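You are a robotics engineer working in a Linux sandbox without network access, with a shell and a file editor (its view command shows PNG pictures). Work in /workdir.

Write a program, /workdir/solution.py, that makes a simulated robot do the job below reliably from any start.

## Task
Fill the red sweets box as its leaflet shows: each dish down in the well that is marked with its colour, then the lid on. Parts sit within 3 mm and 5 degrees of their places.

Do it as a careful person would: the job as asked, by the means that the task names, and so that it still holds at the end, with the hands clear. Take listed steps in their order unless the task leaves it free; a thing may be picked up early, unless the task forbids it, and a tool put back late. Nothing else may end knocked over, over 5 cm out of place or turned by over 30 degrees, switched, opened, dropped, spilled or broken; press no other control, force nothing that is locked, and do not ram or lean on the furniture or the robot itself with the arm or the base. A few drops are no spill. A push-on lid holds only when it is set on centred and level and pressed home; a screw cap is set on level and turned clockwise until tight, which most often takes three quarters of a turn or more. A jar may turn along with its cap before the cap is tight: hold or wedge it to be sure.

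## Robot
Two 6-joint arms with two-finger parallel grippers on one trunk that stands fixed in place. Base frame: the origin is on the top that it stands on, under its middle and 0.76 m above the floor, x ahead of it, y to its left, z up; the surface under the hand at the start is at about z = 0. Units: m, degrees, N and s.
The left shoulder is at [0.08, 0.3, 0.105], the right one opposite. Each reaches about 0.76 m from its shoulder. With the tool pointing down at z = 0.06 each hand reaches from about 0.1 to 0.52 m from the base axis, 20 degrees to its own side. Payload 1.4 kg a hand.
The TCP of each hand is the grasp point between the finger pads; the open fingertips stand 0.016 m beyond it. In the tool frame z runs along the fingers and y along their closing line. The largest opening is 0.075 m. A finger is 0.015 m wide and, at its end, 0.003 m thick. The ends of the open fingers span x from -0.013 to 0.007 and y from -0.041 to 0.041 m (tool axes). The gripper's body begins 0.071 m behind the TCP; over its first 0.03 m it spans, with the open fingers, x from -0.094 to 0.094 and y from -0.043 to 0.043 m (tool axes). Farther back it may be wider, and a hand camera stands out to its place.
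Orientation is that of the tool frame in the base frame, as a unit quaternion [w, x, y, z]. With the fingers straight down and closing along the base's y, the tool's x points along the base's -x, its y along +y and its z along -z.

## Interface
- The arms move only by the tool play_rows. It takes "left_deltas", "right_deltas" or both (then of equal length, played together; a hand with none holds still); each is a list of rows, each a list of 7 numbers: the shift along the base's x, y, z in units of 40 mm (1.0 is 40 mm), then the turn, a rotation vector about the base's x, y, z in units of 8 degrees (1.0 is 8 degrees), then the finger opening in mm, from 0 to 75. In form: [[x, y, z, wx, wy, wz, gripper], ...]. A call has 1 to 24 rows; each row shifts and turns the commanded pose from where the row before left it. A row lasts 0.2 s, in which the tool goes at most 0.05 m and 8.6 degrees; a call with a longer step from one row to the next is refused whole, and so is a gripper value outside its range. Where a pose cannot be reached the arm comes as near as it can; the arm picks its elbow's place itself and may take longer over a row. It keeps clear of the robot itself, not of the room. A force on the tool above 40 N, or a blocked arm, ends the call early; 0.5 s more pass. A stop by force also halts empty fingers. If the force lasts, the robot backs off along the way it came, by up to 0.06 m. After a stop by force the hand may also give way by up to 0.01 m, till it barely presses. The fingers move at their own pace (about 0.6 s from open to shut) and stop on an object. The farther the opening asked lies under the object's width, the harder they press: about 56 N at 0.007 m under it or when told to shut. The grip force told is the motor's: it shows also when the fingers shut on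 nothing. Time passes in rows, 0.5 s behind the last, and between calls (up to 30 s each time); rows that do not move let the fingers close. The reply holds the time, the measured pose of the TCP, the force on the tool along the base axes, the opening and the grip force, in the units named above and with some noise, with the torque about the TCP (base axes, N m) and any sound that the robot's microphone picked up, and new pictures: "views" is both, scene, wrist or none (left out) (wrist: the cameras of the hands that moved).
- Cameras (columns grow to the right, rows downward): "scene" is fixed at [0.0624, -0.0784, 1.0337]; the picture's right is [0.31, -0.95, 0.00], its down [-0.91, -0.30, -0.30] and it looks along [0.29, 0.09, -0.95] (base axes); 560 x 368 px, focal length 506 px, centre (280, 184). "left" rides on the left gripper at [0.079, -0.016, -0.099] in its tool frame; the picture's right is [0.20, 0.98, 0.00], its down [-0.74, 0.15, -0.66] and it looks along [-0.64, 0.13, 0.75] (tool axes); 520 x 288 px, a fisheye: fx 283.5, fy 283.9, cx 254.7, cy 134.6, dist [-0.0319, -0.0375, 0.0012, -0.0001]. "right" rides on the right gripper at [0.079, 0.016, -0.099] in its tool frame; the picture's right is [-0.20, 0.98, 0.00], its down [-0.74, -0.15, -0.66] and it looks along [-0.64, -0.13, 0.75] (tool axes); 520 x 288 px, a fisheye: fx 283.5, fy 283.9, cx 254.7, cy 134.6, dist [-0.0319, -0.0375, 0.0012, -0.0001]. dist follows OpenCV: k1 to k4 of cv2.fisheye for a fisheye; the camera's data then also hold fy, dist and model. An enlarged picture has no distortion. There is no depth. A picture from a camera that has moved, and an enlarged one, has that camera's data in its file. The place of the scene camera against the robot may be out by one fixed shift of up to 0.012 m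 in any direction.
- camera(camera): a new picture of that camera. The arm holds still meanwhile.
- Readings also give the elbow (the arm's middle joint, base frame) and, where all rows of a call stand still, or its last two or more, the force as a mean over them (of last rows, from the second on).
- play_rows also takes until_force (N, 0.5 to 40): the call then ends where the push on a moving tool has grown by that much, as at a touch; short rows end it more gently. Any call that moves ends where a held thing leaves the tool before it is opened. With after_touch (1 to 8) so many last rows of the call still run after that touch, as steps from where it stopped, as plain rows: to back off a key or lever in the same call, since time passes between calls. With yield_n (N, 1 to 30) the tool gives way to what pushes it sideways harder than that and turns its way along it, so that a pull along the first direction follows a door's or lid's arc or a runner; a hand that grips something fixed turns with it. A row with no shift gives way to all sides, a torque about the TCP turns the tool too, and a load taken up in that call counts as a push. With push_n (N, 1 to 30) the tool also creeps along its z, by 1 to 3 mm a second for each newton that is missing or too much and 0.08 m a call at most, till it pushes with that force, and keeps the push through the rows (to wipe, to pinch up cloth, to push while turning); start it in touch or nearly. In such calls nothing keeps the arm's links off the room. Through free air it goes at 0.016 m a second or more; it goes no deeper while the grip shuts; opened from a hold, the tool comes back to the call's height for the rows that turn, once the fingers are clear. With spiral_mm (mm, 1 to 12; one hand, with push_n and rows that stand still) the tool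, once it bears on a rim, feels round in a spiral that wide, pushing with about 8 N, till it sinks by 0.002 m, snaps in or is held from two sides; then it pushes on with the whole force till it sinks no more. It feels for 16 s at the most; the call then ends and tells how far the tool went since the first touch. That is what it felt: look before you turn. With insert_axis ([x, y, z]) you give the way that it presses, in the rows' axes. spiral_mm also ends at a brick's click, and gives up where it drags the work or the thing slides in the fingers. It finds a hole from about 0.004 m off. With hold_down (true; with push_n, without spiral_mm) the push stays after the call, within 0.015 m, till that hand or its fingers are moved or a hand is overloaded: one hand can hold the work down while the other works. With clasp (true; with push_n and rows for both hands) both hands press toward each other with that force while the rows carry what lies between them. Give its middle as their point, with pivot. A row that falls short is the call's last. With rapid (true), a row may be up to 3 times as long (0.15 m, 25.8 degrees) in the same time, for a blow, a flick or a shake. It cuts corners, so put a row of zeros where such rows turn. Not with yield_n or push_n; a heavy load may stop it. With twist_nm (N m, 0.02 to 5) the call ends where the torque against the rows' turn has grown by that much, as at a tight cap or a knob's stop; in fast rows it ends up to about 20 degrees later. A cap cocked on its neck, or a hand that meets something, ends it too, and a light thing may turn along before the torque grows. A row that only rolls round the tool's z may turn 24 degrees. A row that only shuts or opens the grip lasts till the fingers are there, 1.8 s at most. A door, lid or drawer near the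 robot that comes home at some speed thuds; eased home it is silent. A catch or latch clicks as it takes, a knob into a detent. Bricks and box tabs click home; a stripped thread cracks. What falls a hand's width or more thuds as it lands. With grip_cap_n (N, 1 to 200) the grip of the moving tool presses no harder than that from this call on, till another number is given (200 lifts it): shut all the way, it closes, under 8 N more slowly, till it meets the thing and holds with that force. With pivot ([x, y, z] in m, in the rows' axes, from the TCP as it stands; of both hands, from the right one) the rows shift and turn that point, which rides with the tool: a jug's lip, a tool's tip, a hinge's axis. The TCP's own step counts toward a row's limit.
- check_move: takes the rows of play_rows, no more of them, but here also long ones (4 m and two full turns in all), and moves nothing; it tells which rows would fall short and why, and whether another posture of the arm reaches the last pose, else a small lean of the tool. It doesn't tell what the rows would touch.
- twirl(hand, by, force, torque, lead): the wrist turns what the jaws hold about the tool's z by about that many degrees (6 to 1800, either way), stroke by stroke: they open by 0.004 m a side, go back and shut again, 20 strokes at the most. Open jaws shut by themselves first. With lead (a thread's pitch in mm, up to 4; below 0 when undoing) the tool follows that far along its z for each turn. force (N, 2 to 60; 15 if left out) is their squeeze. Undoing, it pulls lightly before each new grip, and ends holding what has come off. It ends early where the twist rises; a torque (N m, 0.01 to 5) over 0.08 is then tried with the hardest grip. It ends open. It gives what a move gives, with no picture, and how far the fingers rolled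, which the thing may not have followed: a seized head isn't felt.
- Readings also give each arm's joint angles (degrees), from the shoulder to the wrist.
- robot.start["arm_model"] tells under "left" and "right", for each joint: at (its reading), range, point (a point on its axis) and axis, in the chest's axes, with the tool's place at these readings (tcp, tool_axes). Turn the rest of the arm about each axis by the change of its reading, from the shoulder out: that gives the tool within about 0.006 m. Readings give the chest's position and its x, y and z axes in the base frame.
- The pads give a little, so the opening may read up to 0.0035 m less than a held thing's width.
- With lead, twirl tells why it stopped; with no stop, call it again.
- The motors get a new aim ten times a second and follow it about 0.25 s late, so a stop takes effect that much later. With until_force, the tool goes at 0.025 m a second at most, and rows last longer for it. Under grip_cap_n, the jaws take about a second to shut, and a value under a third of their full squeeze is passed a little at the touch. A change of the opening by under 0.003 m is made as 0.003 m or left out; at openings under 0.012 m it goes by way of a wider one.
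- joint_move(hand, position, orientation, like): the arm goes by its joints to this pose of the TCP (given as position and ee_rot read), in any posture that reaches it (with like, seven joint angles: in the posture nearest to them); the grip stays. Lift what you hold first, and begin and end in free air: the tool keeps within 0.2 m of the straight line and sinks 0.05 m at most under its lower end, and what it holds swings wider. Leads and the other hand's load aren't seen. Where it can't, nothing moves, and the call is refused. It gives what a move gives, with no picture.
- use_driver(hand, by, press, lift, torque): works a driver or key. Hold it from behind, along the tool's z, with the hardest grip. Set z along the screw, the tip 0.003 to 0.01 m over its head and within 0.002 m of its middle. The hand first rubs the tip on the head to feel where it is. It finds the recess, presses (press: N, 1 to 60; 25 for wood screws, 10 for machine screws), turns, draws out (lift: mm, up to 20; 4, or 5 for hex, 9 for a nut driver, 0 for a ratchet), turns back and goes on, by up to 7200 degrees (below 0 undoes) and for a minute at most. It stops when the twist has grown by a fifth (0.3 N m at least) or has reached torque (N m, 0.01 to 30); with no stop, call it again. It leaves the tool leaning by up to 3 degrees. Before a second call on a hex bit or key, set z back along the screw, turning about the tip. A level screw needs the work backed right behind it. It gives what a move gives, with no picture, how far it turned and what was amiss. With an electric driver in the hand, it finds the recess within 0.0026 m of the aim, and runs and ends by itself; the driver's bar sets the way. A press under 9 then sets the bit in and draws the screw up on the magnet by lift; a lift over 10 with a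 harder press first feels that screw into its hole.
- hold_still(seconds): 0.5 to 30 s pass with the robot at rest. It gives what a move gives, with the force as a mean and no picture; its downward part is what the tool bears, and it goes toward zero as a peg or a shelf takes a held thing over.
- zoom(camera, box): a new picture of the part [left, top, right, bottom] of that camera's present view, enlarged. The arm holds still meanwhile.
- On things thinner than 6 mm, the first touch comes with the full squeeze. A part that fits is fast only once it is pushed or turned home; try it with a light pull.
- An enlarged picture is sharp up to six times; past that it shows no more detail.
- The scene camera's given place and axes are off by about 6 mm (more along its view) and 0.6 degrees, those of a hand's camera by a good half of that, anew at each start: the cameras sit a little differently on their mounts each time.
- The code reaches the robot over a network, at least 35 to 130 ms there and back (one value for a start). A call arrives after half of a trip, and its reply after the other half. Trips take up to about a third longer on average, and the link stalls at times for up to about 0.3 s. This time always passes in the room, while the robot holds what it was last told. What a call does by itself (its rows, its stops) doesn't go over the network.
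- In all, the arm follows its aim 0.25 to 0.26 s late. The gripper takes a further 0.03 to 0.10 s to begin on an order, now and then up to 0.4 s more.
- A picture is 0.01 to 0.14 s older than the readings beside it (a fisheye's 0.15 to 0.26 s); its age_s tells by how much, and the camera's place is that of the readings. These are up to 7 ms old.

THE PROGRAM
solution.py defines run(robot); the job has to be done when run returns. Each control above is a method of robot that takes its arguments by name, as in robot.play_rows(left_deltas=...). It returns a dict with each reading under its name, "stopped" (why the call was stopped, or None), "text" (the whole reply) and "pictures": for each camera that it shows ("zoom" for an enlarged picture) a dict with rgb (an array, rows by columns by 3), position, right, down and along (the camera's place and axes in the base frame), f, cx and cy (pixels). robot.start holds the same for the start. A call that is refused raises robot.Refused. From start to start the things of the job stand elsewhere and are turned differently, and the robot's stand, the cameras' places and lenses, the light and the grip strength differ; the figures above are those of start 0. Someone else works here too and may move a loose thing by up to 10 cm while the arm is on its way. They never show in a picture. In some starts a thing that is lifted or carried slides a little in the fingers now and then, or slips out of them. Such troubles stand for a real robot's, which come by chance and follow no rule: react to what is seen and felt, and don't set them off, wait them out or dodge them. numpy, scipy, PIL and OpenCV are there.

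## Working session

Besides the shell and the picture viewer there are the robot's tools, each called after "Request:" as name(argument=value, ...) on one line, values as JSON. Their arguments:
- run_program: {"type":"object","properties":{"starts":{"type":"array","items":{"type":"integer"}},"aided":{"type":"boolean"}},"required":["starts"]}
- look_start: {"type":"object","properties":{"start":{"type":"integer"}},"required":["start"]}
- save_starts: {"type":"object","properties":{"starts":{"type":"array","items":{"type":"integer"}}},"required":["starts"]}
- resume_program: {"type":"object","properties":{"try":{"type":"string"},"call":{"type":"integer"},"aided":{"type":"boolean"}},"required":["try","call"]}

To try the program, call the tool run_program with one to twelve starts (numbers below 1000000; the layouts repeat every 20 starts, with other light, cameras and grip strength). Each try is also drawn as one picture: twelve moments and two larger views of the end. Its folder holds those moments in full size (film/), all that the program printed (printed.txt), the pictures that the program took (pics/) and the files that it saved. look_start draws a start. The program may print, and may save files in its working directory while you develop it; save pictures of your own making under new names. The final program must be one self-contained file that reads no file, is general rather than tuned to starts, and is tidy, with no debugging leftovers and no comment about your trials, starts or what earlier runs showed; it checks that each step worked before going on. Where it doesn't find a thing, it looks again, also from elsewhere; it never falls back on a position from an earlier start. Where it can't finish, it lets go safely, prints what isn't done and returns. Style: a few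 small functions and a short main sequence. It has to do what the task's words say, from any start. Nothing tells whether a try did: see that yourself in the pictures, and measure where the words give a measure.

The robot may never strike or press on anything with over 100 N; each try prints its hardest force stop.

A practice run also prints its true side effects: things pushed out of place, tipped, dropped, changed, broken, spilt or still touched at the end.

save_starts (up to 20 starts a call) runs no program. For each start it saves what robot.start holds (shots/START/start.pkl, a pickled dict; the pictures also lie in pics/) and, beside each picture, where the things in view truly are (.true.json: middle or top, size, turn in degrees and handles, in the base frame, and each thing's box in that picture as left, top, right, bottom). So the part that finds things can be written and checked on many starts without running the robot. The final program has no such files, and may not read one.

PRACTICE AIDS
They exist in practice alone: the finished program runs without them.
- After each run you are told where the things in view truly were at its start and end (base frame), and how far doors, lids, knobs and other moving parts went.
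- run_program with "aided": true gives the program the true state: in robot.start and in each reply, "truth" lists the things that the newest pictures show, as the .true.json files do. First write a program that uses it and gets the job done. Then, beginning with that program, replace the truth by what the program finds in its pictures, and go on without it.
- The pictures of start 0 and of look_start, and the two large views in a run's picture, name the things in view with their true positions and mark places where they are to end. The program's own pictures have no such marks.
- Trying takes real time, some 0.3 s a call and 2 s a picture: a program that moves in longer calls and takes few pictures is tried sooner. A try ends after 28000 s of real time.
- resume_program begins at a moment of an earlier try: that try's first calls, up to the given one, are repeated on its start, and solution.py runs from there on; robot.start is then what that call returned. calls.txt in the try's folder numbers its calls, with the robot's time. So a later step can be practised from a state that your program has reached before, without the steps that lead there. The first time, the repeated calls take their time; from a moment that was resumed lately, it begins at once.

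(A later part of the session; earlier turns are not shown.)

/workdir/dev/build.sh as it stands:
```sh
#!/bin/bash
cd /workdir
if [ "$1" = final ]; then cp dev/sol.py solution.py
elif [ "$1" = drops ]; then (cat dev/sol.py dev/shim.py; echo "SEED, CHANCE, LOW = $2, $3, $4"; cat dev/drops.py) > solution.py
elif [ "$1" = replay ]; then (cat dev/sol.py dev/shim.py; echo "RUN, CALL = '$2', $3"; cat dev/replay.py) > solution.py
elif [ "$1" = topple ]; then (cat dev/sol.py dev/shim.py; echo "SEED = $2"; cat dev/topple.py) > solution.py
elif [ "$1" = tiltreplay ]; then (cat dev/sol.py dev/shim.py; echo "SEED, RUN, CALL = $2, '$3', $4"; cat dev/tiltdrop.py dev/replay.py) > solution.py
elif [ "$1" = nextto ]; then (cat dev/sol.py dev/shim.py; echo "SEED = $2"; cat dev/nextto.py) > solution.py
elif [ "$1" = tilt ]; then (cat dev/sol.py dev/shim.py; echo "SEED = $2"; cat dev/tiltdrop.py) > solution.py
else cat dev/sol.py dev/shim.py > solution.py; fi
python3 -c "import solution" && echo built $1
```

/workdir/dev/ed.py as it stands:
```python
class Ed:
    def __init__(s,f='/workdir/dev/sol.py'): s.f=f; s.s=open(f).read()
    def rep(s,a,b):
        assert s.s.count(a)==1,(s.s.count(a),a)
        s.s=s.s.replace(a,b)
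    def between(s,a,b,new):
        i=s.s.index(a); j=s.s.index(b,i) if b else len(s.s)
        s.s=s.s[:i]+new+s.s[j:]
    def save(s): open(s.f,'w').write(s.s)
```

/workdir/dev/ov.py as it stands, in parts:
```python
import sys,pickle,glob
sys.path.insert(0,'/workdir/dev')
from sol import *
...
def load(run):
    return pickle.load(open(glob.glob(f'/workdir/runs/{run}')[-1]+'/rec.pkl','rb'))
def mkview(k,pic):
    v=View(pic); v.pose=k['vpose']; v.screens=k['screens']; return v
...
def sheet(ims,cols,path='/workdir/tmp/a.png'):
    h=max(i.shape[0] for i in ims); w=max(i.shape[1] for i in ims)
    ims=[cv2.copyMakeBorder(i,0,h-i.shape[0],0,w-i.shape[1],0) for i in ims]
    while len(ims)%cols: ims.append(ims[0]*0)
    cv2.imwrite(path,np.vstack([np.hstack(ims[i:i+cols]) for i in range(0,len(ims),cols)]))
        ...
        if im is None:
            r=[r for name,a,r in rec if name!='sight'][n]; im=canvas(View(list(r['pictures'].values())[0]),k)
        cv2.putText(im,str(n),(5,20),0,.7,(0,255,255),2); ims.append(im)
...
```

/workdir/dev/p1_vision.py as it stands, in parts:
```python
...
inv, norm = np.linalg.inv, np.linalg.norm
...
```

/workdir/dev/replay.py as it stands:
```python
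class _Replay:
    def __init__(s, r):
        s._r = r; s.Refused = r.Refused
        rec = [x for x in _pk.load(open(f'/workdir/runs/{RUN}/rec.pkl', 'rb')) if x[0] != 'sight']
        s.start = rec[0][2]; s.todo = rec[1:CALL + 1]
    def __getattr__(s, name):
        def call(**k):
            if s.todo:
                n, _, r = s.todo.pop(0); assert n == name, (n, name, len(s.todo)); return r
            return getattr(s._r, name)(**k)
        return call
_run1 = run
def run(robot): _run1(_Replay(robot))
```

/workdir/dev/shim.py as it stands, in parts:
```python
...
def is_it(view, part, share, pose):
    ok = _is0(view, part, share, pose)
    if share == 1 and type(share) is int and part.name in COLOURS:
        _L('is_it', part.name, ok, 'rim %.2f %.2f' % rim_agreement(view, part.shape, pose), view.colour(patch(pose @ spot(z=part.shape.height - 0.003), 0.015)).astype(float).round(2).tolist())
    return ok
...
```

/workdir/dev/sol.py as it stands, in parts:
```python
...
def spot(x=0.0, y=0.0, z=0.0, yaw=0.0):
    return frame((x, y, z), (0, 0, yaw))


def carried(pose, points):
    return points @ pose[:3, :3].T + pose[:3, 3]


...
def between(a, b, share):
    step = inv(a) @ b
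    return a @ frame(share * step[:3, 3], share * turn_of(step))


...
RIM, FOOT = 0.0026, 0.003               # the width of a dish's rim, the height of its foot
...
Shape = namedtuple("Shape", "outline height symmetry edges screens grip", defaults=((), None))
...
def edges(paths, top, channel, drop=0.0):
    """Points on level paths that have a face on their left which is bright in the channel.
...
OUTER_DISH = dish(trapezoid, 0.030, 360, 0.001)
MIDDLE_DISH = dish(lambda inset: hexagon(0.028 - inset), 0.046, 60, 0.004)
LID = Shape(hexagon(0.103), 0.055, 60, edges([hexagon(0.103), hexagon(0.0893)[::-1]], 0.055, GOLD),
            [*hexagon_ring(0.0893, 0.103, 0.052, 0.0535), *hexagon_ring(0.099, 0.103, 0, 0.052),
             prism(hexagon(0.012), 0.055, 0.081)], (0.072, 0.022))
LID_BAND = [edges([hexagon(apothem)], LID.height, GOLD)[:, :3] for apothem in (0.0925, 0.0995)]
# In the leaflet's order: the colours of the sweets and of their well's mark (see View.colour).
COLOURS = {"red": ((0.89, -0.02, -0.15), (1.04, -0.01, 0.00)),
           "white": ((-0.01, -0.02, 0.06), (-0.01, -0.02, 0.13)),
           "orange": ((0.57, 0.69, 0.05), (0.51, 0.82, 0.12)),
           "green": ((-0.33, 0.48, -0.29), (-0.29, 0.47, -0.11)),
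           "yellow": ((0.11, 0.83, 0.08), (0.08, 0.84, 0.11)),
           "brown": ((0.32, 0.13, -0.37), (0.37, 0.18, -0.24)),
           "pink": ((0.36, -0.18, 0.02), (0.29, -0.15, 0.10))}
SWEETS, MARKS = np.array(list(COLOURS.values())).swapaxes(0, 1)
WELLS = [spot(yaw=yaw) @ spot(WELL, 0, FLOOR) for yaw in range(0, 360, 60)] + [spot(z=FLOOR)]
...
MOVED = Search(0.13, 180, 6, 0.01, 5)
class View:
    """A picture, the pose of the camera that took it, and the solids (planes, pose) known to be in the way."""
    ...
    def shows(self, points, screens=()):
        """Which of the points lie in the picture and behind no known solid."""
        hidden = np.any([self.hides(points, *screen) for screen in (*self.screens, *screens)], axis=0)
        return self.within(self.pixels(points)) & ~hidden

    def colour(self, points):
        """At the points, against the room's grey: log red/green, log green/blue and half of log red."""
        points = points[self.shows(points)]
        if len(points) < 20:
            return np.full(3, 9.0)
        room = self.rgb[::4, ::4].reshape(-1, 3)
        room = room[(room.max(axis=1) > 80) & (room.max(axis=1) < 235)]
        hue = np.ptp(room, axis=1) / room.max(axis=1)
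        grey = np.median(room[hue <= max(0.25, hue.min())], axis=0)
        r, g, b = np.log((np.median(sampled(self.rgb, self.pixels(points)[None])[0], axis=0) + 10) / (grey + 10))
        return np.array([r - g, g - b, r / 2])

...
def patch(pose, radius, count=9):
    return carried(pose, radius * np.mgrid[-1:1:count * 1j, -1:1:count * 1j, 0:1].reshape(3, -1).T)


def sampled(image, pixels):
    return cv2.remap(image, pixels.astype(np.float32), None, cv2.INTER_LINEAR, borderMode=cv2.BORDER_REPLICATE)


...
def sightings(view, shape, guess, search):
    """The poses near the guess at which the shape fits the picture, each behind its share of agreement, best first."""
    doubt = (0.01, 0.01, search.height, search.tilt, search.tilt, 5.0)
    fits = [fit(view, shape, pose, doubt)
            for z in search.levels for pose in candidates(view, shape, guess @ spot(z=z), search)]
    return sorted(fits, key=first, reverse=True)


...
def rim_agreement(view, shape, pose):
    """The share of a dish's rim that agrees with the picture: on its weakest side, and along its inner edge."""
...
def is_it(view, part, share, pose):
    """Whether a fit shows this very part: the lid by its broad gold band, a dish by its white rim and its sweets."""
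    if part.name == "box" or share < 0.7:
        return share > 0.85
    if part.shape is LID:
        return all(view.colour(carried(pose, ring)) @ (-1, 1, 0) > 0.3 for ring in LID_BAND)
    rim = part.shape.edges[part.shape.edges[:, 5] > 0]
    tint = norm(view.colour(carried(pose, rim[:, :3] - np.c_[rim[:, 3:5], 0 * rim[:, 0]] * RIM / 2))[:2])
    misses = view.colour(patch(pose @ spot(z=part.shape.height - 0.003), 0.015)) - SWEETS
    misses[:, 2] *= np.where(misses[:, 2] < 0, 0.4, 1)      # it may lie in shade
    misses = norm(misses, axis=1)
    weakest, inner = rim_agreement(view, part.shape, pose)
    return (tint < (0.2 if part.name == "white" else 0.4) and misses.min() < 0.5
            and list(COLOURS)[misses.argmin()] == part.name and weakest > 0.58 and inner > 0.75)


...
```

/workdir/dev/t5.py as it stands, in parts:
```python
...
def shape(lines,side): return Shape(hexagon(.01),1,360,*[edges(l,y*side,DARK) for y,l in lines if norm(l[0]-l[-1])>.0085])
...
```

```bash
cd /workdir; dev/build.sh; grep -nE "SETBACK bring|> bring|< plan|< survey|< find_again" runs/033_start8/log.txt | cut -c1-620 | head -8
```

```text
built
21:[53 101s] < survey box(345.6,-3.3,0.0 yaw 1.5 tilt 0.0,0.0) red(442.3,185.4,0.0 yaw -4.1 tilt 0.0,0.0) white(151.2,-6.0,0.0 yaw 41.4 tilt 0.0,0.0) orange(257.0,191.0,0.0 yaw -12.1 tilt 0.0,0.0) green(189.7,366.3,0.0 yaw -174.2 tilt 0.0,0.0) yellow(456.4,323.7,0.0 yaw -7.7 tilt 0.0,0.0) brown(298.3,332.1,0.0 yaw 3.2 tilt 0.0,0.0) pink(464.4,-185.3,0.0 yaw 5.7 tilt 0.0,0.0) lid(287.9,-272.5,0.0 yaw -5.1 tilt 0.0,0.0)
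22:[53 101s] > bring red
34:  [61 118s] < plan left direct=True grasp yaw -90 lean -10 goal (32.2,55.7,12.0 yaw 60.0 tilt 0.0,0.0)
43:  [65 123s] ! SETBACK bring it is not where it was
44:[65 123s] > bring red
45:  [66 123s] < plan left direct=True grasp yaw -90 lean -10 goal (32.2,55.7,12.0 yaw 60.0 tilt 0.0,0.0)
48:  [69 125s] < plan left direct=False grasp yaw 90 lean -0 goal (420.0,200.0,0.0 yaw 0.0 tilt 0.0,0.0)
70:[84 148s] > bring red
```

Request:
run_program(starts=[308], aided=true)

```text
start 308: the program ran to its end; ended at 1213 s after 658 calls; force stops 0; side effects: none; picture: runs/035_start308/film.png
truly, at the start (base frame, m): sweets box base middle [0.355, 0.0, 0.011], turned -90.0 degrees; coconut dish middle [0.163, -0.003, 0.015], turned -50.0 degrees; melon seed dish middle [0.445, 0.2, 0.015], turned -94.0 degrees; winter melon dish middle [0.195, 0.379, 0.015], turned 96.0 degrees; kumquat dish middle [0.261, 0.206, 0.015], turned -102.0 degrees; tamarind dish middle [0.302, 0.346, 0.015], turned -87.0 degrees; ginger dish middle [0.459, 0.338, 0.015], turned -98.0 degrees; lotus seed dish middle [0.466, -0.165, 0.023], turned -84.0 degrees; sweets box lid middle [0.274, -0.271, 0.041], turned -98.0 degrees; sweets box leaflet middle [0.624, 0.04, 0.133], turned -93.0 degrees
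truly, at the end (base frame, m): sweets box base middle [0.355, 0.0, 0.011], turned -90.0 degrees; coconut dish middle [0.418, 0.0, 0.027], turned -90.0 degrees; melon seed dish middle [0.388, 0.055, 0.027], turned -30.0 degrees; winter melon dish middle [0.323, 0.056, 0.027], turned 30.0 degrees; kumquat dish middle [0.291, 0.0, 0.027], turned 90.0 degrees; tamarind dish middle [0.386, 0.343, 0.025], turned -143.0 degrees; ginger dish middle [0.46, 0.338, 0.015], turned -98.0 degrees; lotus seed dish middle [0.466, -0.165, 0.023], turned -84.0 degrees; sweets box lid middle [0.274, -0.271, 0.041], turned -98.0 degrees
red: it is not where it was
red: it is not where it was
red: it is not where it was
yellow: it is not where it was
yellow: it is not where it was
yellow: it is not where it was
yellow: it is not where it was
yellow: it is not where it was
yellow: it is not where it was
yellow: it is not where it was
yellow: it is not where it was
yellow: it is not where it was
yellow: it is not where it was
yellow: it is not where it was
yellow: it is not where it was
yellow: it is not where it was
yellow: it is not where it was
Not in place: yellow, brown, pink, lid.
calls 658 cpu 297
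```

```bash
cd /workdir; grep -nE "SETBACK bring|> bring|< plan|< survey|< find_again|study_box" runs/035_start308/log.txt | cut -c1-520 | head -34
```

```text
35:[79 142s] < survey box(352.7,5.1,0.0 yaw 0.0 tilt 0.0,0.0) red(302.0,354.5,0.0 yaw 3.2 tilt 0.0,0.0) white(164.8,5.4,0.0 yaw 39.7 tilt 0.0,0.0) orange(260.2,213.0,0.0 yaw -11.9 tilt 0.0,0.0) green(188.5,367.9,0.0 yaw -173.4 tilt 0.0,0.0) yellow(193.2,386.2,0.0 yaw -174.1 tilt 0.0,0.0) brown(307.0,337.6,0.0 yaw 3.6 tilt 0.0,0.0) pink(464.2,-160.2,0.0 yaw 5.3 tilt 0.0,0.0) lid(274.5,-267.2,0.0 yaw -7.7 tilt 0.0,0.0)
36:[79 142s] > bring red
37:  [79 142s] > study_box right
42:  [83 153s] < study_box (None, array([ 0.8, -0.6,  0. ]), -2.7, array([ 76.3,  15.7, -97.1]), array([0., 0., 0.]), [60, 0, 180, 120, -60, -120, 0])
43:  [83 153s] > study_box left
49:  [88 167s] < study_box (None, array([ 3.7, -0.1,  0. ]), -2.2, array([ 78.3, -13.6, -99.5]), array([0., 0., 0.]), [60, 0, 180, 120, -60, -120, 0])
50:  [89 167s] < plan left direct=True grasp yaw -90 lean -10 goal (32.2,55.7,12.0 yaw 60.0 tilt 0.0,0.0)
63:  [103 206s] ! SETBACK bring it is not where it was
66:[114 215s] < survey box(351.6,0.7,0.0 yaw 0.1 tilt -0.0,0.0) red(300.9,350.0,0.0 yaw 3.2 tilt 0.0,0.0) white(163.7,0.9,0.0 yaw 39.7 tilt 0.0,0.0) orange(259.2,208.5,0.0 yaw -11.9 tilt 0.0,0.0) green(188.5,367.9,0.0 yaw -173.4 tilt 0.0,0.0) yellow(192.1,381.7,0.0 yaw -174.1 tilt 0.0,0.0) brown(307.0,337.6,0.0 yaw 3.6 tilt 0.0,0.0) pink(463.1,-164.6,0.0 yaw 5.3 tilt 0.0,0.0) lid(273.4,-271.7,0.0 yaw -7.7 tilt 0.0,0.0)
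67:[114 215s] > bring red
68:  [115 215s] < plan left direct=True grasp yaw -90 lean -10 goal (32.2,55.7,12.0 yaw 60.0 tilt 0.0,0.0)
82:  [130 262s] ! SETBACK bring it is not where it was
85:[141 270s] < survey box(351.6,0.7,0.0 yaw 0.1 tilt -0.0,0.0) red(301.0,350.1,0.0 yaw 3.2 tilt 0.0,0.0) white(163.7,0.9,0.0 yaw 39.7 tilt 0.0,0.0) orange(259.2,208.5,0.0 yaw -11.9 tilt 0.0,0.0) green(188.5,367.9,0.0 yaw -173.4 tilt 0.0,0.0) yellow(192.1,381.7,0.0 yaw -174.1 tilt 0.0,0.0) brown(307.0,337.6,0.0 yaw 3.6 tilt 0.0,0.0) pink(463.1,-164.6,0.0 yaw 5.3 tilt 0.0,0.0) lid(273.4,-271.7,0.0 yaw -7.7 tilt 0.0,0.0)
86:[141 270s] > bring brown
87:  [142 270s] < plan left direct=False grasp yaw 90 lean -0 goal (385.0,350.0,0.0 yaw -60.0 tilt 0.0,0.0)
110:[159 297s] > bring red
111:  [160 297s] < plan left direct=True grasp yaw -90 lean -10 goal (32.2,55.7,12.0 yaw 60.0 tilt 0.0,0.0)
123:  [174 335s] ! SETBACK bring it is not where it was
126:[185 344s] < survey box(351.6,0.7,0.0 yaw 0.1 tilt -0.0,0.0) red(444.3,202.8,0.0 yaw -3.9 tilt 0.0,0.0) white(163.7,0.9,0.0 yaw 39.7 tilt 0.0,0.0) orange(259.2,208.5,0.0 yaw -11.9 tilt 0.0,0.0) green(188.5,367.9,0.0 yaw -173.4 tilt 0.0,0.0) yellow(192.1,381.7,0.0 yaw -174.1 tilt 0.0,0.0) brown(386.1,352.8,0.0 yaw -59.6 tilt 0.0,0.0) pink(463.1,-164.6,0.0 yaw 5.3 tilt 0.0,0.0) lid(273.4,-271.7,0.0 yaw -7.7 tilt 0.0,0.0)
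127:[185 344s] > bring red
128:  [186 344s] < plan left direct=True grasp yaw -90 lean -10 goal (32.2,55.7,12.0 yaw 60.0 tilt 0.0,0.0)
169:[213 377s] > bring white
170:  [214 377s] < plan left direct=True grasp yaw -90 lean -20 goal (64.3,0.0,12.0 yaw 0.0 tilt 0.0,0.0)
212:[242 404s] > bring orange
213:  [243 404s] < plan left direct=True grasp yaw 90 lean -0 goal (-64.3,0.0,12.0 yaw 180.0 tilt 0.0,0.0)
253:[269 434s] > bring green
254:  [270 434s] < plan left direct=True grasp yaw -90 lean -0 goal (-32.1,55.7,12.0 yaw 120.0 tilt 0.0,0.0)
295:[297 464s] > bring yellow
296:  [298 464s] < plan left direct=True grasp yaw -90 lean 20 goal (32.2,-55.7,12.0 yaw -60.0 tilt 0.0,0.0)
304:  [306 486s] ! SETBACK bring it is not where it was
306:[316 492s] < survey box(354.2,-0.1,4.5 yaw 0.8 tilt -0.4,-0.5) yellow(324.0,58.5,0.0 yaw 120.0 tilt 0.0,0.0) brown(386.1,352.8,0.0 yaw -59.6 tilt 0.0,0.0) pink(463.1,-164.6,0.0 yaw 5.3 tilt 0.0,0.0) lid(273.4,-271.7,0.0 yaw -7.7 tilt 0.0,0.0)
307:[316 492s] > bring yellow
308:  [317 492s] < plan left direct=True grasp yaw -90 lean 20 goal (32.2,-55.7,12.0 yaw -60.0 tilt 0.0,0.0)
322:  [332 537s] ! SETBACK bring it is not where it was
```

```bash
cd /workdir; cat dev/evsurvey.py; ls shots | wc -l; ls runs | cut -d_ -f1 | uniq -c | tr '\n' ' '; ls runs/034_start308/pics | head -30; nproc
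```

```text
import sys,glob,pickle,numpy as np,cv2
from evfit import mod
from multiprocessing import Pool
class Stop(Exception): pass
def work(a):
    f,run=a; m=mod(f)
    rec=[x for x in pickle.load(open(run+'/rec.pkl','rb')) if x[0]!='sight']
    i=[n for n,_,_ in rec].index('zoom')-1
    it=iter(rec[i:])
    class R:
        start=rec[0][2]
        def camera(s,**k): return next(it)[2]
        def zoom(s,**k): return next(it)[2]
    job=m.Job(R()); shares={}
    m.lookouts=lambda job:[m.scene_views(job)]
    is0=m.is_it
    def is_it(v,p,s,pose):
        ok=is0(v,p,s,pose)
        if ok: shares[p.name]=max(s,shares.get(p.name,0))
        return ok
    m.is_it=is_it
    m.survey(job)
    return [(shares.get(p.name,0),*p.pose[:2,3]) for p in job.loose()]
if __name__=='__main__':
    runs=sorted(glob.glob('/workdir/runs/015_*')+glob.glob('/workdir/runs/02[12]_*')); res=[]
    for f in sys.argv[1:]:
        with Pool(2) as p: R=np.array(p.map(work,[(f,r) for r in runs]))
        res.append(R); s=R[...,0]
        print(f,'missed',(s==0).sum(0),'min',np.where(s>0,s,9).min(0).round(2),'p10',np.nanpercentile(np.where(s>0,s,np.nan),10,axis=0).round(2))
        print([ (runs[i][-8:],j) for i,j in zip(*np.nonzero(np.linalg.norm(R[...,1:]-res[0][...,1:],axis=-1)>.004))])
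20
      1 002       1 003       1 004       4 005       1 006       1 007       2 008       1 009       3 010       6 011       1 012       8 013       8 014      12 015       1 016       1 017       1 018       8 019       4 020      12 021       8 022      10 023      12 024      12 025       1 026       6 027       6 028       8 029       1 030       1 031       6 032       6 033      12 034       1 035 000_left.json
000_left.png
000_right.json
000_right.png
000_scene.json
000_scene.png
001_left.json
001_left.png
002_right.json
002_right.png
006_scene.json
006_scene.png
007_zoom.json
007_zoom.png
008_zoom.json
008_zoom.png
009_zoom.json
009_zoom.png
010_zoom.json
010_zoom.png
012_zoom.json
012_zoom.png
013_zoom.json
013_zoom.png
014_zoom.json
014_zoom.png
016_zoom.json
016_zoom.png
020_scene.json
020_scene.png
2
```

```bash
cd /workdir; cat > dev/t50.py <<'EOF'
import sys; sys.path.insert(0,'/workdir/dev')
from ov import *
rec=[x for x in load(sys.argv[1]) if x[0]!='sight']
ims=[]
for i,(nm,k,r) in enumerate(rec[:int(sys.argv[2])]):
    if nm=='zoom':
        v=View(r['pictures']['zoom']); im=v.picture['rgb'][:,:,::-1].copy()
        room = v.rgb[::4, ::4].reshape(-1, 3)
        room = room[(room.max(axis=1) > 80) & (room.max(axis=1) < 235)]
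        hue = np.ptp(room, axis=1) / room.max(axis=1)
        grey = np.median(room[hue <= max(0.25, hue.min())], axis=0)
        print(i,im.shape,grey)
        im=cv2.resize(im,None,fx=380/im.shape[1],fy=380/im.shape[1],interpolation=cv2.INTER_AREA)
        cv2.putText(im,str(i),(5,20),0,.7,(0,255,255),2); ims.append(im)
sheet(ims[:8],4)
EOF
python3 dev/t50.py 035_start308 14
```

```text
6 (368, 560, 3) [ 93.5 101.5  77.5]
7 (368, 560, 3) [113.  95. 101.]
8 (368, 560, 3) [103.  88.  89.]
9 (368, 560, 3) [87.5 98.  74.5]
10 (368, 560, 3) [101.5  88.   89. ]
11 (368, 560, 3) [90. 93. 71.]
12 (368, 560, 3) [138.5 125.5 106. ]
13 (368, 560, 3) [90. 99. 75.]
```

View /workdir/tmp/a.png

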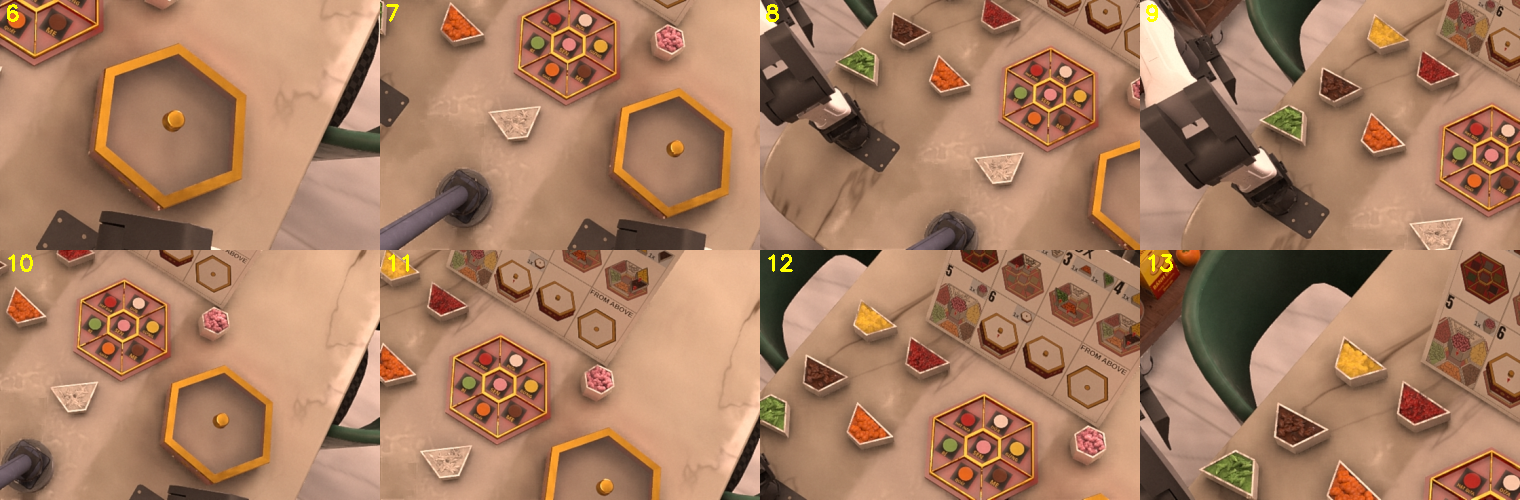

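```bash
cd /workdir; ls shots | tr '\n' ' '; python3 -c "
import json,glob
f=sorted(glob.glob('/workdir/shots/8/pics/*scene.true.json'))[0]; d=json.load(open(f)); print(type(d)); print(str(d)[:700])"
cat > dev/t51.py <<'EOF'
# one run per start number: keep the views needed for colour studies
import sys; sys.path.insert(0,'/workdir/dev')
from ov import *
import os,json
seen={}
for r in sorted(glob.glob('/workdir/runs/0[123]*')):
    if os.path.exists(r+'/rec.pkl') and int(r[-12:].split('/')[-1][:3] if False else os.path.basename(r)[:3])>=15:
        s=int(r.split('start')[-1])
        if s not in seen or os.path.basename(r)[:3] in('019','020','023'): seen.setdefault(s,r)
print(len(seen)); json.dump(seen,open('/workdir/tmp/runs.json','w'))
for s,r in sorted(seen.items()):
    rec=pickle.load(open(r+'/rec.pkl','rb')); st=rec[0][2]['pictures']; out=[]
    for cam in ('scene','left','right'):
        rgb=st[cam]['rgb'][::4,::4].reshape(-1,3).astype(float); m=np.median(rgb,axis=0)
        out.append('%s %4.0f sat %.2f rg %5.2f gb %5.2f'%(cam[0],m.max(),np.ptp(m)/m.max(),np.log(m[0]/m[1]),np.log(m[1]/m[2])))
    print(s,' | '.join(out))
EOF
python3 dev/t51.py | sort -k5 -n | awk 'NR<8 || NR%6==0 || NR>66'
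```

```text
0 1 10 11 12 13 14 15 16 17 18 19 2 3 4 5 6 7 8 9 <class 'dict'>
{'time_s': 0.0, 'things': [{'name': 'sweets box base', 'centre': [0.355, 0.0, 0.011], 'size': [0.245, 0.212, 0.022], 'yaw': -90.0, 'tilt': 0, 'foot_top_z': [0.0, 0.022], 'box': [240, 164, 305, 204]}, {'name': 'coconut dish', 'centre': [0.163, -0.003, 0.015], 'size': [0.101, 0.056, 0.03], 'yaw': -50.0, 'tilt': 0, 'foot_top_z': [0.0, 0.03], 'box': [328, 182, 339, 196]}, {'name': 'melon seed dish', 'centre': [0.445, 0.2, 0.015], 'size': [0.101, 0.056, 0.03], 'yaw': -94.0, 'tilt': 0, 'foot_top_z': [0.0, 0.03], 'box': [213, 196, 239, 220]}, {'name': 'winter melon dish', 'centre': [0.195, 0.379, 0.015], 'size': [0.101, 0.056, 0.03], 'yaw': 96.0, 'tilt': 0, 'foot_top_z': [0.0, 0.03], 'box': [276, 2
76
102 s  162 sat 0.02 rg  0.00 gb  0.02 | l  107 sat 0.24 rg  0.12 gb  0.16 | r  123 sat 0.27 rg  0.11 gb  0.20
115 s  109 sat 0.11 rg  0.07 gb  0.05 | l  101 sat 0.24 rg  0.10 gb  0.17 | r   99 sat 0.06 rg  0.01 gb  0.05
222 s  116 sat 0.13 rg  0.03 gb  0.11 | l   84 sat 0.24 rg  0.07 gb  0.20 | r  122 sat 0.13 rg  0.02 gb  0.12
220 s  121 sat 0.14 rg  0.06 gb  0.09 | l   80 sat 0.31 rg  0.13 gb  0.24 | r  128 sat 0.18 rg  0.08 gb  0.12
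11 s  123 sat 0.15 rg  0.06 gb  0.11 | l   95 sat 0.21 rg  0.09 gb  0.15 | r  141 sat 0.09 rg  0.03 gb  0.07
118 s  123 sat 0.16 rg  0.06 gb  0.12 | l  103 sat 0.31 rg  0.16 gb  0.21 | r  121 sat 0.23 rg  0.09 gb  0.18
7 s  139 sat 0.16 rg  0.09 gb  0.08 | l  123 sat 0.18 rg  0.09 gb  0.10 | r  103 sat 0.21 rg  0.12 gb  0.12
111 s  138 sat 0.18 rg  0.07 gb  0.13 | l   97 sat 0.31 rg  0.16 gb  0.21 | r  150 sat 0.19 rg  0.09 gb  0.12
230 s  128 sat 0.19 rg  0.09 gb  0.12 | l   97 sat 0.32 rg  0.14 gb  0.24 | r  155 sat 0.15 rg  0.07 gb  0.09
14 s  110 sat 0.20 rg  0.07 gb  0.16 | l   94 sat 0.31 rg  0.12 gb  0.24 | r  137 sat 0.23 rg  0.09 gb  0.17
120 s  130 sat 0.22 rg  0.11 gb  0.14 | l   89 sat 0.31 rg  0.14 gb  0.23 | r  161 sat 0.25 rg  0.13 gb  0.15
204 s  129 sat 0.23 rg  0.08 gb  0.18 | l   89 sat 0.27 rg  0.09 gb  0.22 | r  125 sat 0.42 rg  0.24 gb  0.31
124 s  123 sat 0.24 rg  0.11 gb  0.16 | l  102 sat 0.29 rg  0.15 gb  0.20 | r  130 sat 0.33 rg  0.17 gb  0.23
103 s  123 sat 0.25 rg  0.12 gb  0.17 | l   99 sat 0.36 rg  0.18 gb  0.28 | r  148 sat 0.26 rg  0.11 gb  0.18
2 s  139 sat 0.26 rg  0.10 gb  0.20 | l  105 sat 0.30 rg  0.13 gb  0.22 | r  144 sat 0.32 rg  0.12 gb  0.27
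150 s  137 sat 0.27 rg  0.14 gb  0.17 | l   94 sat 0.20 rg  0.04 gb  0.18 | r  129 sat 0.19 rg  0.09 gb  0.12
229 s  153 sat 0.27 rg  0.11 gb  0.20 | l   96 sat 0.35 rg  0.19 gb  0.24 | r  123 sat 0.35 rg  0.17 gb  0.26
107 s  135 sat 0.28 rg  0.14 gb  0.19 | l   91 sat 0.37 rg  0.21 gb  0.26 | r  126 sat 0.31 rg  0.14 gb  0.23
117 s  139 sat 0.28 rg  0.15 gb  0.18 | l  102 sat 0.32 rg  0.15 gb  0.24 | r  111 sat 0.32 rg  0.16 gb  0.24
143 s  170 sat 0.28 rg  0.11 gb  0.23 | l  109 sat 0.39 rg  0.18 gb  0.31 | r  192 sat 0.31 rg  0.12 gb  0.25
8 s   81 sat 0.28 rg  0.12 gb  0.22 | l  119 sat 0.25 rg  0.10 gb  0.19 | r  166 sat 0.16 rg  0.06 gb  0.11
144 s  120 sat 0.29 rg  0.14 gb  0.20 | l  103 sat 0.34 rg  0.18 gb  0.23 | r  125 sat 0.29 rg  0.14 gb  0.20
203 s  158 sat 0.29 rg  0.13 gb  0.22 | l  104 sat 0.37 rg  0.18 gb  0.28 | r  152 sat 0.28 rg  0.12 gb  0.21
205 s  148 sat 0.30 rg  0.15 gb  0.21 | l  116 sat 0.28 rg  0.13 gb  0.19 | r  187 sat 0.34 rg  0.17 gb  0.25
9 s  143 sat 0.31 rg  0.16 gb  0.22 | l  100 sat 0.40 rg  0.24 gb  0.28 | r  123 sat 0.33 rg  0.17 gb  0.24
213 s  133 sat 0.32 rg  0.17 gb  0.22 | l  107 sat 0.40 rg  0.24 gb  0.27 | r  141 sat 0.28 rg  0.13 gb  0.21
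308 s  186 sat 0.40 rg  0.28 gb  0.23 | l  125 sat 0.28 rg  0.15 gb  0.18 | r  156 sat 0.18 rg  0.09 gb  0.10
```

```bash
cd /workdir; cat > dev/t52.py <<'EOF'
import sys; sys.path.insert(0,'/workdir/dev')
from ov import *
import os,json
from multiprocessing import Pool
N={'melon seed dish':'red','coconut dish':'white','kumquat dish':'orange','winter melon dish':'green','ginger dish':'yellow','tamarind dish':'brown','lotus seed dish':'pink','sweets box lid':'lid','sweets box base':'box'}
def truth(L):
    T={}
    for f in glob.glob(f'/workdir/shots/{L}/pics/*.true.json'):
        for t in json.load(open(f))['things']:
            if t['name'] in N: T[N[t['name']]]=np.array(t['centre'][:2])
    return T
def raw(v,pts):
    pts=pts[v.shows(pts)]
    return np.median(sampled(v.rgb,v.pixels(pts)[None])[0],axis=0) if len(pts)>=20 else np.full(3,np.nan)
def dishrow(v,shape,pose):
    rim=shape.edges[shape.edges[:,5]>0]
    return dict(sweets=raw(v,patch(pose@spot(z=shape.height-.003),.015)),rim=raw(v,carried(pose,rim[:,:3]-np.c_[rim[:,3:5],0*rim[:,0]]*RIM/2)),agree=rim_agreement(v,shape,pose))
def work(a):
    s,r=a; s=int(s); rec=pickle.load(open(r+'/rec.pkl','rb')); T=truth(s%20); out=[]
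    calls=[x for x in rec if x[0]!='sight']
    zs=[x for x in calls if x[0]=='zoom']
    whole=View([x for x in calls if x[0]=='camera' and x[1]['camera']=='scene'][0][2]['pictures']['scene'])
    places=[]
    for x, y in np.mgrid[0.2:0.46:2j, -0.34:0.38:4j].reshape(2, -1).T:
        pixels = whole.pixels(np.mgrid[x - 0.19:x + 0.19:2j, y - 0.19:y + 0.19:2j, 0:0.06:2j].reshape(3, -1).T)
        low, high = np.maximum(pixels.min(axis=0), 0), np.minimum(pixels.max(axis=0), whole.rgb.shape[1::-1])
        if np.all(high - low > 40): places.append(spot(x,y))
    for z,place in zip(zs,places):
        v=View(z[2]['pictures']['zoom']); small=v.picture['rgb'][::4,::4].copy()
        for shape in (OUTER_DISH,MIDDLE_DISH,LID):
            for share,pose in sightings(v,shape,place,MOVED._replace(reach=.14,count=8 if shape is OUTER_DISH else 3)):
                if share<.7: continue
                names=['lid'] if shape is LID else ['pink'] if shape is MIDDLE_DISH else list(COLOURS)[:6]
                d=[norm(T[n]-pose[:2,3]) if n in T else 9 for n in names]; name=names[np.argmin(d)] if min(d)<.04 else None
                row=dict(kind='scene',start=s,name=name,shape='lid' if shape is LID else 'mid' if shape is MIDDLE_DISH else 'out',share=share,xy=pose[:2,3],small=small)
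                row.update(dict(band=[raw(v,carried(pose,g)) for g in LID_BAND]) if shape is LID else dishrow(v,shape,pose)); out.append(row)
    done=set(); nbox=0
    for nm,k,pic in rec:
        if nm!='sight' or not k['ok']: continue
        n=k['name']
        if n=='box' and nbox<2:
            nbox+=1; v=mkview(k,pic)
            out.append(dict(kind='marks',start=s,name='box',small=pic['rgb'][::4,::4].copy(),marks=[raw(v,patch(k['pose']@w,.004)) for w in WELLS]))
        elif n in COLOURS or n=='lid':
            if sum(d==n for d,_ in done)>=2: continue
            done.add((n,k['n'])); v=mkview(k,pic); shape=Shape(*k['shape']); pose=k['pose']
            row=dict(kind='hand',start=s,name=n,shape='lid' if n=='lid' else 'mid' if n=='pink' else 'out',small=pic['rgb'][::4,::4].copy(),n=k['n'],share=1)
            row.update(dict(band=[raw(v,carried(pose,g)) for g in LID_BAND]) if n=='lid' else dishrow(v,shape,pose)); out.append(row)
    return out
if __name__=='__main__':
    runs=json.load(open('/workdir/tmp/runs.json'))
    with Pool(2) as p: R=sum(p.map(work,list(runs.items())),[])
    pickle.dump(R,open('/workdir/tmp/col.pkl','wb')); print(len(R))
    print([ (L,[n for n in N.values() if n not in truth(L)]) for L in range(20) if len(truth(L))<9])
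EOF
time python3 dev/t52.py
```

```text
2729
[(10, ['green'])]
real	5m32.193s
user	10m15.837s
sys	0m7.625s
```

```bash
cd /workdir; cat > dev/t53.py <<'EOF'
import sys; sys.path.insert(0,'/workdir/dev')
from ov import *
np.set_printoptions(precision=2,suppress=True,linewidth=200)
R=pickle.load(open('/workdir/tmp/col.pkl','rb')); names=list(COLOURS)
def ref(th,lo=80):
    def f(r):
        room=r['small'].reshape(-1,3).astype(float); room=room[(room.max(1)>lo)&(room.max(1)<235)]
        hue=np.ptp(room,axis=1)/room.max(1); return np.median(room[hue<=max(th,hue.min())],axis=0)
    return f
def bright(th):
    def f(r):
        room=r['small'].reshape(-1,3).astype(float); room=room[(room.max(1)>40)&(room.max(1)<245)]
        hue=np.ptp(room,axis=1)/room.max(1); room=room[hue<=max(th,hue.min())]
        return np.median(room[room[:,1]>=np.percentile(room[:,1],40)],axis=0)
    return f
def col(c,g):
    r,gg,b=np.log((c+10)/(g+10)); return np.array([r-gg,gg-b,r/2])
refs={'old':ref(.25),'.45':ref(.45),'.55':ref(.55),'.55lo60':ref(.55,60),'all':ref(1),'bright':bright(.55),'rim':lambda r:r['rim']}
if __name__=='__main__':
  for key,f in refs.items():
    D=[r for r in R if r['name'] in names and np.isfinite(r['sweets']).all() and np.isfinite(r['rim']).all() and (r['kind']=='hand' or r['agree'][0]>.58 and r['agree'][1]>.75)]
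    X=np.array([col(r['sweets'],f(r)) for r in D]); y=np.array([names.index(r['name']) for r in D]); sc=np.array([r['kind']=='scene' for r in D])
    C=np.array([(np.median(X[(y==i)&sc],0)+np.median(X[(y==i)&~sc],0))/2 for i in range(7)])
    M=X[:,None]-C; M[...,2]*=np.where(M[...,2]<0,.4,1); M=norm(M,axis=2)
    own=M[range(len(y)),y]; O=M.copy(); O[range(len(y)),y]=9; mg=O.min(1)-own
    tint=np.array([norm(col(r['rim'],f(r))[:2]) for r in D])
    for nm,m in (('scene',sc),('hand',~sc)):
        print(key,nm,m.sum(),'wrong',(mg[m]<0).sum(),'margin',np.percentile(mg[m],[0,.5,2,10]),'own',np.percentile(own[m],[50,98,100]),'tint',np.percentile(tint[m],[50,98,100]),'white tint',np.percentile(tint[m&(y==1)],[50,98,100]))
    if key!='rim':
        K=[r for r in R if r['kind']=='marks']; out=[]
        A=np.array([[col(c,f(r)) for c in r['marks']] for r in K]); A=A[np.isfinite(A[:,:6]).all((1,2))]
        base=np.array([np.array(a[:6])[linear_sum_assignment(norm(MARKS[:6,None]-a[:6],axis=-1))[1]] for a in A]); Cm=np.median(base,0)
        print('   marks',len(A),np.percentile(norm(base-Cm,axis=2),[50,90,98,100]))
EOF
python3 dev/t53.py
```

```text
old scene 613 wrong 3 margin [-0.24  0.16  0.24  0.31] own [0.05 0.16 0.53] tint [0.06 0.12 0.3 ] white tint [0.07 0.13 0.2 ]
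old hand 1028 wrong 2 margin [-0.5   0.15  0.22  0.3 ] own [0.05 0.15 0.54] tint [0.06 0.09 0.16] white tint [0.06 0.09 0.09]
   marks 91 [0.06 0.14 0.23 0.56]
.45 scene 613 wrong 0 margin [0.2  0.23 0.26 0.31] own [0.04 0.12 0.18] tint [0.07 0.12 0.16] white tint [0.08 0.15 0.16]
.45 hand 1028 wrong 2 margin [-0.49  0.17  0.25  0.31] own [0.03 0.13 0.53] tint [0.07 0.09 0.2 ] white tint [0.07 0.09 0.1 ]
   marks 91 [0.04 0.13 0.22 0.54]
.55 scene 613 wrong 0 margin [0.22 0.23 0.26 0.31] own [0.04 0.12 0.18] tint [0.07 0.12 0.17] white tint [0.08 0.16 0.17]
.55 hand 1028 wrong 2 margin [-0.49  0.17  0.25  0.31] own [0.03 0.13 0.52] tint [0.07 0.1  0.2 ] white tint [0.08 0.1  0.1 ]
   marks 91 [0.04 0.13 0.22 0.53]
.55lo60 scene 613 wrong 0 margin [0.17 0.22 0.26 0.31] own [0.03 0.12 0.18] tint [0.07 0.12 0.18] white tint [0.08 0.16 0.18]
.55lo60 hand 1028 wrong 2 margin [-0.49  0.17  0.24  0.31] own [0.03 0.13 0.53] tint [0.07 0.1  0.2 ] white tint [0.07 0.1  0.1 ]
   marks 91 [0.05 0.13 0.22 0.52]
all scene 613 wrong 0 margin [0.21 0.23 0.26 0.31] own [0.04 0.12 0.18] tint [0.08 0.13 0.19] white tint [0.09 0.16 0.19]
all hand 1028 wrong 2 margin [-0.48  0.15  0.23  0.31] own [0.03 0.13 0.52] tint [0.08 0.11 0.2 ] white tint [0.08 0.1  0.12]
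   marks 91 [0.05 0.14 0.23 0.54]
bright scene 613 wrong 0 margin [0.21 0.23 0.27 0.32] own [0.04 0.12 0.18] tint [0.06 0.11 0.15] white tint [0.07 0.14 0.15]
bright hand 1028 wrong 2 margin [-0.49  0.16  0.24  0.31] own [0.03 0.13 0.53] tint [0.07 0.09 0.2 ] white tint [0.07 0.09 0.09]
   marks 91 [0.04 0.13 0.22 0.53]
rim scene 613 wrong 0 margin [0.19 0.23 0.27 0.32] own [0.03 0.12 0.17] tint [0. 0. 0.] white tint [0. 0. 0.]
rim hand 1028 wrong 2 margin [-0.5   0.16  0.24  0.31] own [0.04 0.13 0.52] tint [0. 0. 0.] white tint [0. 0. 0.]
```

```bash
cd /workdir; cat > dev/t54.py <<'EOF'
from t53 import *
f=refs['all']
D=[r for r in R if r['name'] in names and np.isfinite(r['sweets']).all() and np.isfinite(r['rim']).all() and (r['kind']=='hand' or r['agree'][0]>.58 and r['agree'][1]>.75)]
X=np.array([col(r['sweets'],f(r)) for r in D]); y=np.array([names.index(r['name']) for r in D]); sc=np.array([r['kind']=='scene' for r in D])
C=np.array([(np.median(X[(y==i)&sc],0)+np.median(X[(y==i)&~sc],0))/2 for i in range(7)])
for i in range(7): print(names[i],C[i],'scene',np.median(X[(y==i)&sc],0),X[(y==i)&sc].std(0),'hand',np.median(X[(y==i)&~sc],0),X[(y==i)&~sc].std(0))
M=X[:,None]-C; M[...,2]*=np.where(M[...,2]<0,.4,1); M=norm(M,axis=2); own=M[range(len(y)),y]; O=M.copy(); O[range(len(y)),y]=9; mg=O.min(1)-own
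for i in np.argsort(mg)[:10]: print(D[i]['start'],D[i]['kind'],D[i].get('n'),D[i]['name'],names[O[i].argmin()],X[i],'%.2f %.2f'%(mg[i],own[i]))
T=np.array([col(r['rim'],f(r))[:2] for r in D]); print('rim',np.median(T[sc],0),T[sc].std(0),np.median(T[~sc],0),T[~sc].std(0))
K=[r for r in R if r['kind']=='marks']
A=np.array([[col(c,f(r)) for c in r['marks']] for r in K]); print(len(A),np.isfinite(A[:,:6]).all((1,2)).sum()); ok=np.isfinite(A[:,:6]).all((1,2)); A=A[ok]
base=np.array([np.array(a[:6])[linear_sum_assignment(norm(MARKS[:6,None]-a[:6],axis=-1))[1]] for a in A]); Cm=np.median(base,0); print(Cm,np.nanmedian(A[:,6],0)); print(np.sort(np.sum(norm(base-Cm,axis=2)<.35,axis=1))[:10])
for nm,m in (('true',lambda r:r['name']=='lid'),('false',lambda r:r['name'] is None)):
    B=np.array([min(col(b,f(r))@(-1,1,0) for b in r['band']) for r in R if r['shape']=='lid' and m(r)] if any(r['name']=='box' for r in R) else []) if False else np.array([min(col(b,f(r))@(-1,1,0) for b in r['band']) for r in R if r.get('shape')=='lid' and m(r)])
    print('lid',nm,len(B),np.nanpercentile(B,[0,2,10,50,90,98,100]))
F=[r for r in R if r['kind']=='scene' and r['name'] is None and r['shape']!='lid' and r['agree'][0]>.58 and r['agree'][1]>.75]
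print('false',len(F))
for r in F:
    x=col(r['sweets'],f(r)); m=x-C; m[:,2]*=np.where(m[:,2]<0,.4,1); m=norm(m,axis=1)
    print(r['start'],r['shape'],r['xy'],'%.2f'%r['share'],names[m.argmin()],'%.2f'%m.min(),'tint %.2f'%norm(col(r['rim'],f(r))[:2]))
EOF
cd dev; python3 t54.py | head -70
```

```text
red [ 0.8  -0.06 -0.14] scene [ 0.86 -0.06 -0.12] [0.04 0.01 0.02] hand [ 0.73 -0.07 -0.16] [0.08 0.02 0.04]
white [-0.03 -0.04  0.08] scene [-0.03 -0.04  0.11] [0.01 0.01 0.01] hand [-0.03 -0.04  0.06] [0.01 0.01 0.03]
orange [0.55 0.68 0.07] scene [0.55 0.67 0.09] [0.01 0.04 0.01] hand [0.55 0.69 0.05] [0.02 0.05 0.03]
green [-0.35  0.46 -0.26] scene [-0.35  0.47 -0.25] [0.02 0.02 0.03] hand [-0.34  0.45 -0.27] [0.01 0.03 0.04]
yellow [0.1  0.8  0.13] scene [0.1  0.84 0.14] [0.01 0.03 0.02] hand [0.1  0.77 0.12] [0.02 0.05 0.03]
brown [ 0.31  0.11 -0.34] scene [ 0.3   0.11 -0.32] [0.02 0.03 0.02] hand [ 0.31  0.11 -0.37] [0.02 0.03 0.03]
pink [ 0.35 -0.2   0.03] scene [ 0.35 -0.21  0.05] [0.02 0.01 0.02] hand [ 0.35 -0.2   0.01] [0.01 0.01 0.03]
308 hand 91 red brown [ 0.3   0.07 -0.34] -0.48 0.52
308 hand 118 red brown [ 0.3   0.06 -0.36] -0.46 0.52
221 hand 26 red pink [ 0.6  -0.09 -0.18] 0.09 0.20
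221 hand 24 red pink [ 0.6  -0.08 -0.17] 0.10 0.20
216 hand 46 red pink [ 0.61 -0.05 -0.23] 0.12 0.19
0 hand 26 red pink [ 0.63 -0.08 -0.17] 0.15 0.17
211 hand 64 red pink [ 0.63 -0.06 -0.19] 0.16 0.17
216 hand 45 red pink [ 0.64 -0.06 -0.2 ] 0.17 0.16
112 hand 20 red pink [ 0.66 -0.08 -0.14] 0.19 0.14
211 hand 203 brown pink [ 0.25  0.03 -0.33] 0.20 0.09
rim [-0.03 -0.07] [0.02 0.02] [-0.03 -0.07] [0.02 0.01]
152 91
[[ 1.03 -0.07  0.05]
 [-0.06 -0.08  0.17]
 [ 0.48  0.81  0.14]
 [-0.35  0.42 -0.08]
 [ 0.04  0.77  0.15]
 [ 0.32  0.13 -0.2 ]] [ 0.25 -0.21  0.14]
[5 5 6 6 6 6 6 6 6 6]
lid true 219 [0.32 0.46 0.53 0.63 0.72 0.74 0.81]
lid false 36 [-0.89 -0.88 -0.83 -0.29  0.17  0.68  0.69]
false 18
104 mid [0.33 0.35] 0.85 brown 0.03 tint 0.08
110 out [0.16 0.42] 1.00 green 0.07 tint 0.07
119 out [ 0.43 -0.  ] 0.79 pink 0.14 tint 0.26
150 out [0.16 0.38] 1.00 green 0.09 tint 0.09
156 out [0.27 0.37] 0.98 green 0.13 tint 0.07
156 out [0.37 0.27] 1.00 orange 0.06 tint 0.03
156 out [0.37 0.27] 0.99 orange 0.09 tint 0.01
200 out [0.32 0.14] 1.00 orange 0.04 tint 0.06
200 out [0.16 0.25] 1.00 green 0.06 tint 0.06
200 out [0.16 0.13] 0.97 white 0.04 tint 0.08
200 out [0.16 0.25] 0.99 green 0.03 tint 0.07
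200 out [0.38 0.27] 1.00 yellow 0.08 tint 0.04
200 out [0.32 0.15] 1.00 orange 0.03 tint 0.06
200 out [0.4  0.14] 0.96 red 0.10 tint 0.07
200 out [0.38 0.27] 1.00 yellow 0.07 tint 0.07
244 mid [0.43 0.18] 0.88 red 0.05 tint 0.08
10 out [0.15 0.42] 0.93 green 0.09 tint 0.08
15 mid [0.4  0.16] 0.90 red 0.06 tint 0.08
```

```bash
cd /workdir/dev; cp sol.py sol_v10.py; cat > e1.py <<'EOF'
from ed import *
e=Ed()
e.between('''COLOURS = {"red"''','''SWEETS, MARKS''','''COLOURS = {"red": ((0.76, -0.06, -0.14), (1.03, -0.07, 0.05)),
           "white": ((-0.03, -0.04, 0.08), (-0.06, -0.08, 0.17)),
           "orange": ((0.55, 0.68, 0.07), (0.48, 0.81, 0.14)),
           "green": ((-0.35, 0.46, -0.26), (-0.35, 0.42, -0.08)),
           "yellow": ((0.10, 0.80, 0.13), (0.04, 0.77, 0.15)),
           "brown": ((0.31, 0.11, -0.34), (0.32, 0.13, -0.20)),
           "pink": ((0.35, -0.20, 0.03), (0.25, -0.21, 0.14))}
''')
e.between('''        """At the points, against the room's grey''','''        return np.array([r - g''','''        """At the points, against the picture's middle colour: log red/green, log green/blue and half of log red."""
        points = points[self.shows(points)]
        if len(points) < 20:
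            return np.full(3, 9.0)
        room = self.rgb[::4, ::4].reshape(-1, 3)
        room = np.median(room[(room.max(axis=1) > 80) & (room.max(axis=1) < 235)], axis=0)
        r, g, b = np.log((np.median(sampled(self.rgb, self.pixels(points)[None])[0], axis=0) + 10) / (room + 10))
''')
e.rep('''(tint < (0.2 if part.name == "white" else 0.4)''','''(tint < (0.25 if part.name == "white" else 0.4)''')
e.rep('''@ (-1, 1, 0) > 0.3 for ring''','''@ (-1, 1, 0) > 0.25 for ring''')
e.save()
EOF
python3 e1.py; rm e1.py; cat > t55.py <<'EOF'
from t53 import *
f=refs['all']
for r in R:
    if r.get('shape')=='lid':
        b=min(col(b,f(r))@(-1,1,0) for b in r['band'])
        if (r['name']=='lid' and b<.47) or (r['name'] is None and b>0): print(r['start'],r['kind'],r['name'],r.get('xy'),r['share'],'%.2f'%b)
print(np.percentile([np.mean((r['small'].max(2)>80)&(r['small'].max(2)<235)) for r in R],[0,1,10,50]))
EOF
python3 t55.py
```

```text
111 scene None [ 0.26 -0.37] 1.0 0.69
119 hand lid None 1 0.32
119 hand lid None 1 0.38
131 scene None [ 0.29 -0.37] 1.0 0.68
143 scene lid [ 0.3  -0.34] 1.0 0.36
219 hand lid None 1 0.47
1 hand lid None 1 0.45
1 hand lid None 1 0.44
3 scene None [ 0.41 -0.33] 0.80859375 0.65
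6 scene None [0.34 0.  ] 0.7521367521367521 0.10
6 scene None [ 0.34 -0.  ] 0.7297297297297297 0.24
[0.39 0.46 0.57 0.72]
```

Request:
save_starts(starts=[1000,1001,1002,1003,1004,1005,1006,1007,1008,1009,1010,1011,1012,1013,1014,1015,1016,1017,1018,1019])

```text
shots/1000: start.pkl, pics/000_scene.true.json, pics/000_right.true.json, pics/000_left.true.json
shots/1001: start.pkl, pics/000_scene.true.json, pics/000_right.true.json, pics/000_left.true.json
shots/1002: start.pkl, pics/000_scene.true.json, pics/000_right.true.json, pics/000_left.true.json
shots/1003: start.pkl, pics/000_scene.true.json, pics/000_right.true.json, pics/000_left.true.json
shots/1004: start.pkl, pics/000_scene.true.json, pics/000_right.true.json, pics/000_left.true.json
shots/1005: start.pkl, pics/000_scene.true.json, pics/000_right.true.json, pics/000_left.true.json
shots/1006: start.pkl, pics/000_scene.true.json, pics/000_right.true.json, pics/000_left.true.json
shots/1007: start.pkl, pics/000_scene.true.json, pics/000_right.true.json, pics/000_left.true.json
shots/1008: start.pkl, pics/000_scene.true.json, pics/000_right.true.json, pics/000_left.true.json
shots/1009: start.pkl, pics/000_scene.true.json, pics/000_right.true.json, pics/000_left.true.json
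shots/1010: start.pkl, pics/000_scene.true.json, pics/000_right.true.json, pics/000_left.true.json
shots/1011: start.pkl, pics/000_scene.true.json, pics/000_right.true.json, pics/000_left.true.json
shots/1012: start.pkl, pics/000_scene.true.json, pics/000_right.true.json, pics/000_left.true.json
shots/1013: start.pkl, pics/000_scene.true.json, pics/000_right.true.json, pics/000_left.true.json
shots/1014: start.pkl, pics/000_scene.true.json, pics/000_right.true.json, pics/000_left.true.json
shots/1015: start.pkl, pics/000_scene.true.json, pics/000_right.true.json, pics/000_left.true.json
shots/1016: start.pkl, pics/000_scene.true.json, pics/000_right.true.json, pics/000_left.true.json
shots/1017: start.pkl, pics/000_scene.true.json, pics/000_right.true.json, pics/000_left.true.json
shots/1018: start.pkl, pics/000_scene.true.json, pics/000_right.true.json, pics/000_left.true.json
shots/1019: start.pkl, pics/000_scene.true.json, pics/000_right.true.json, pics/000_left.true.json
```

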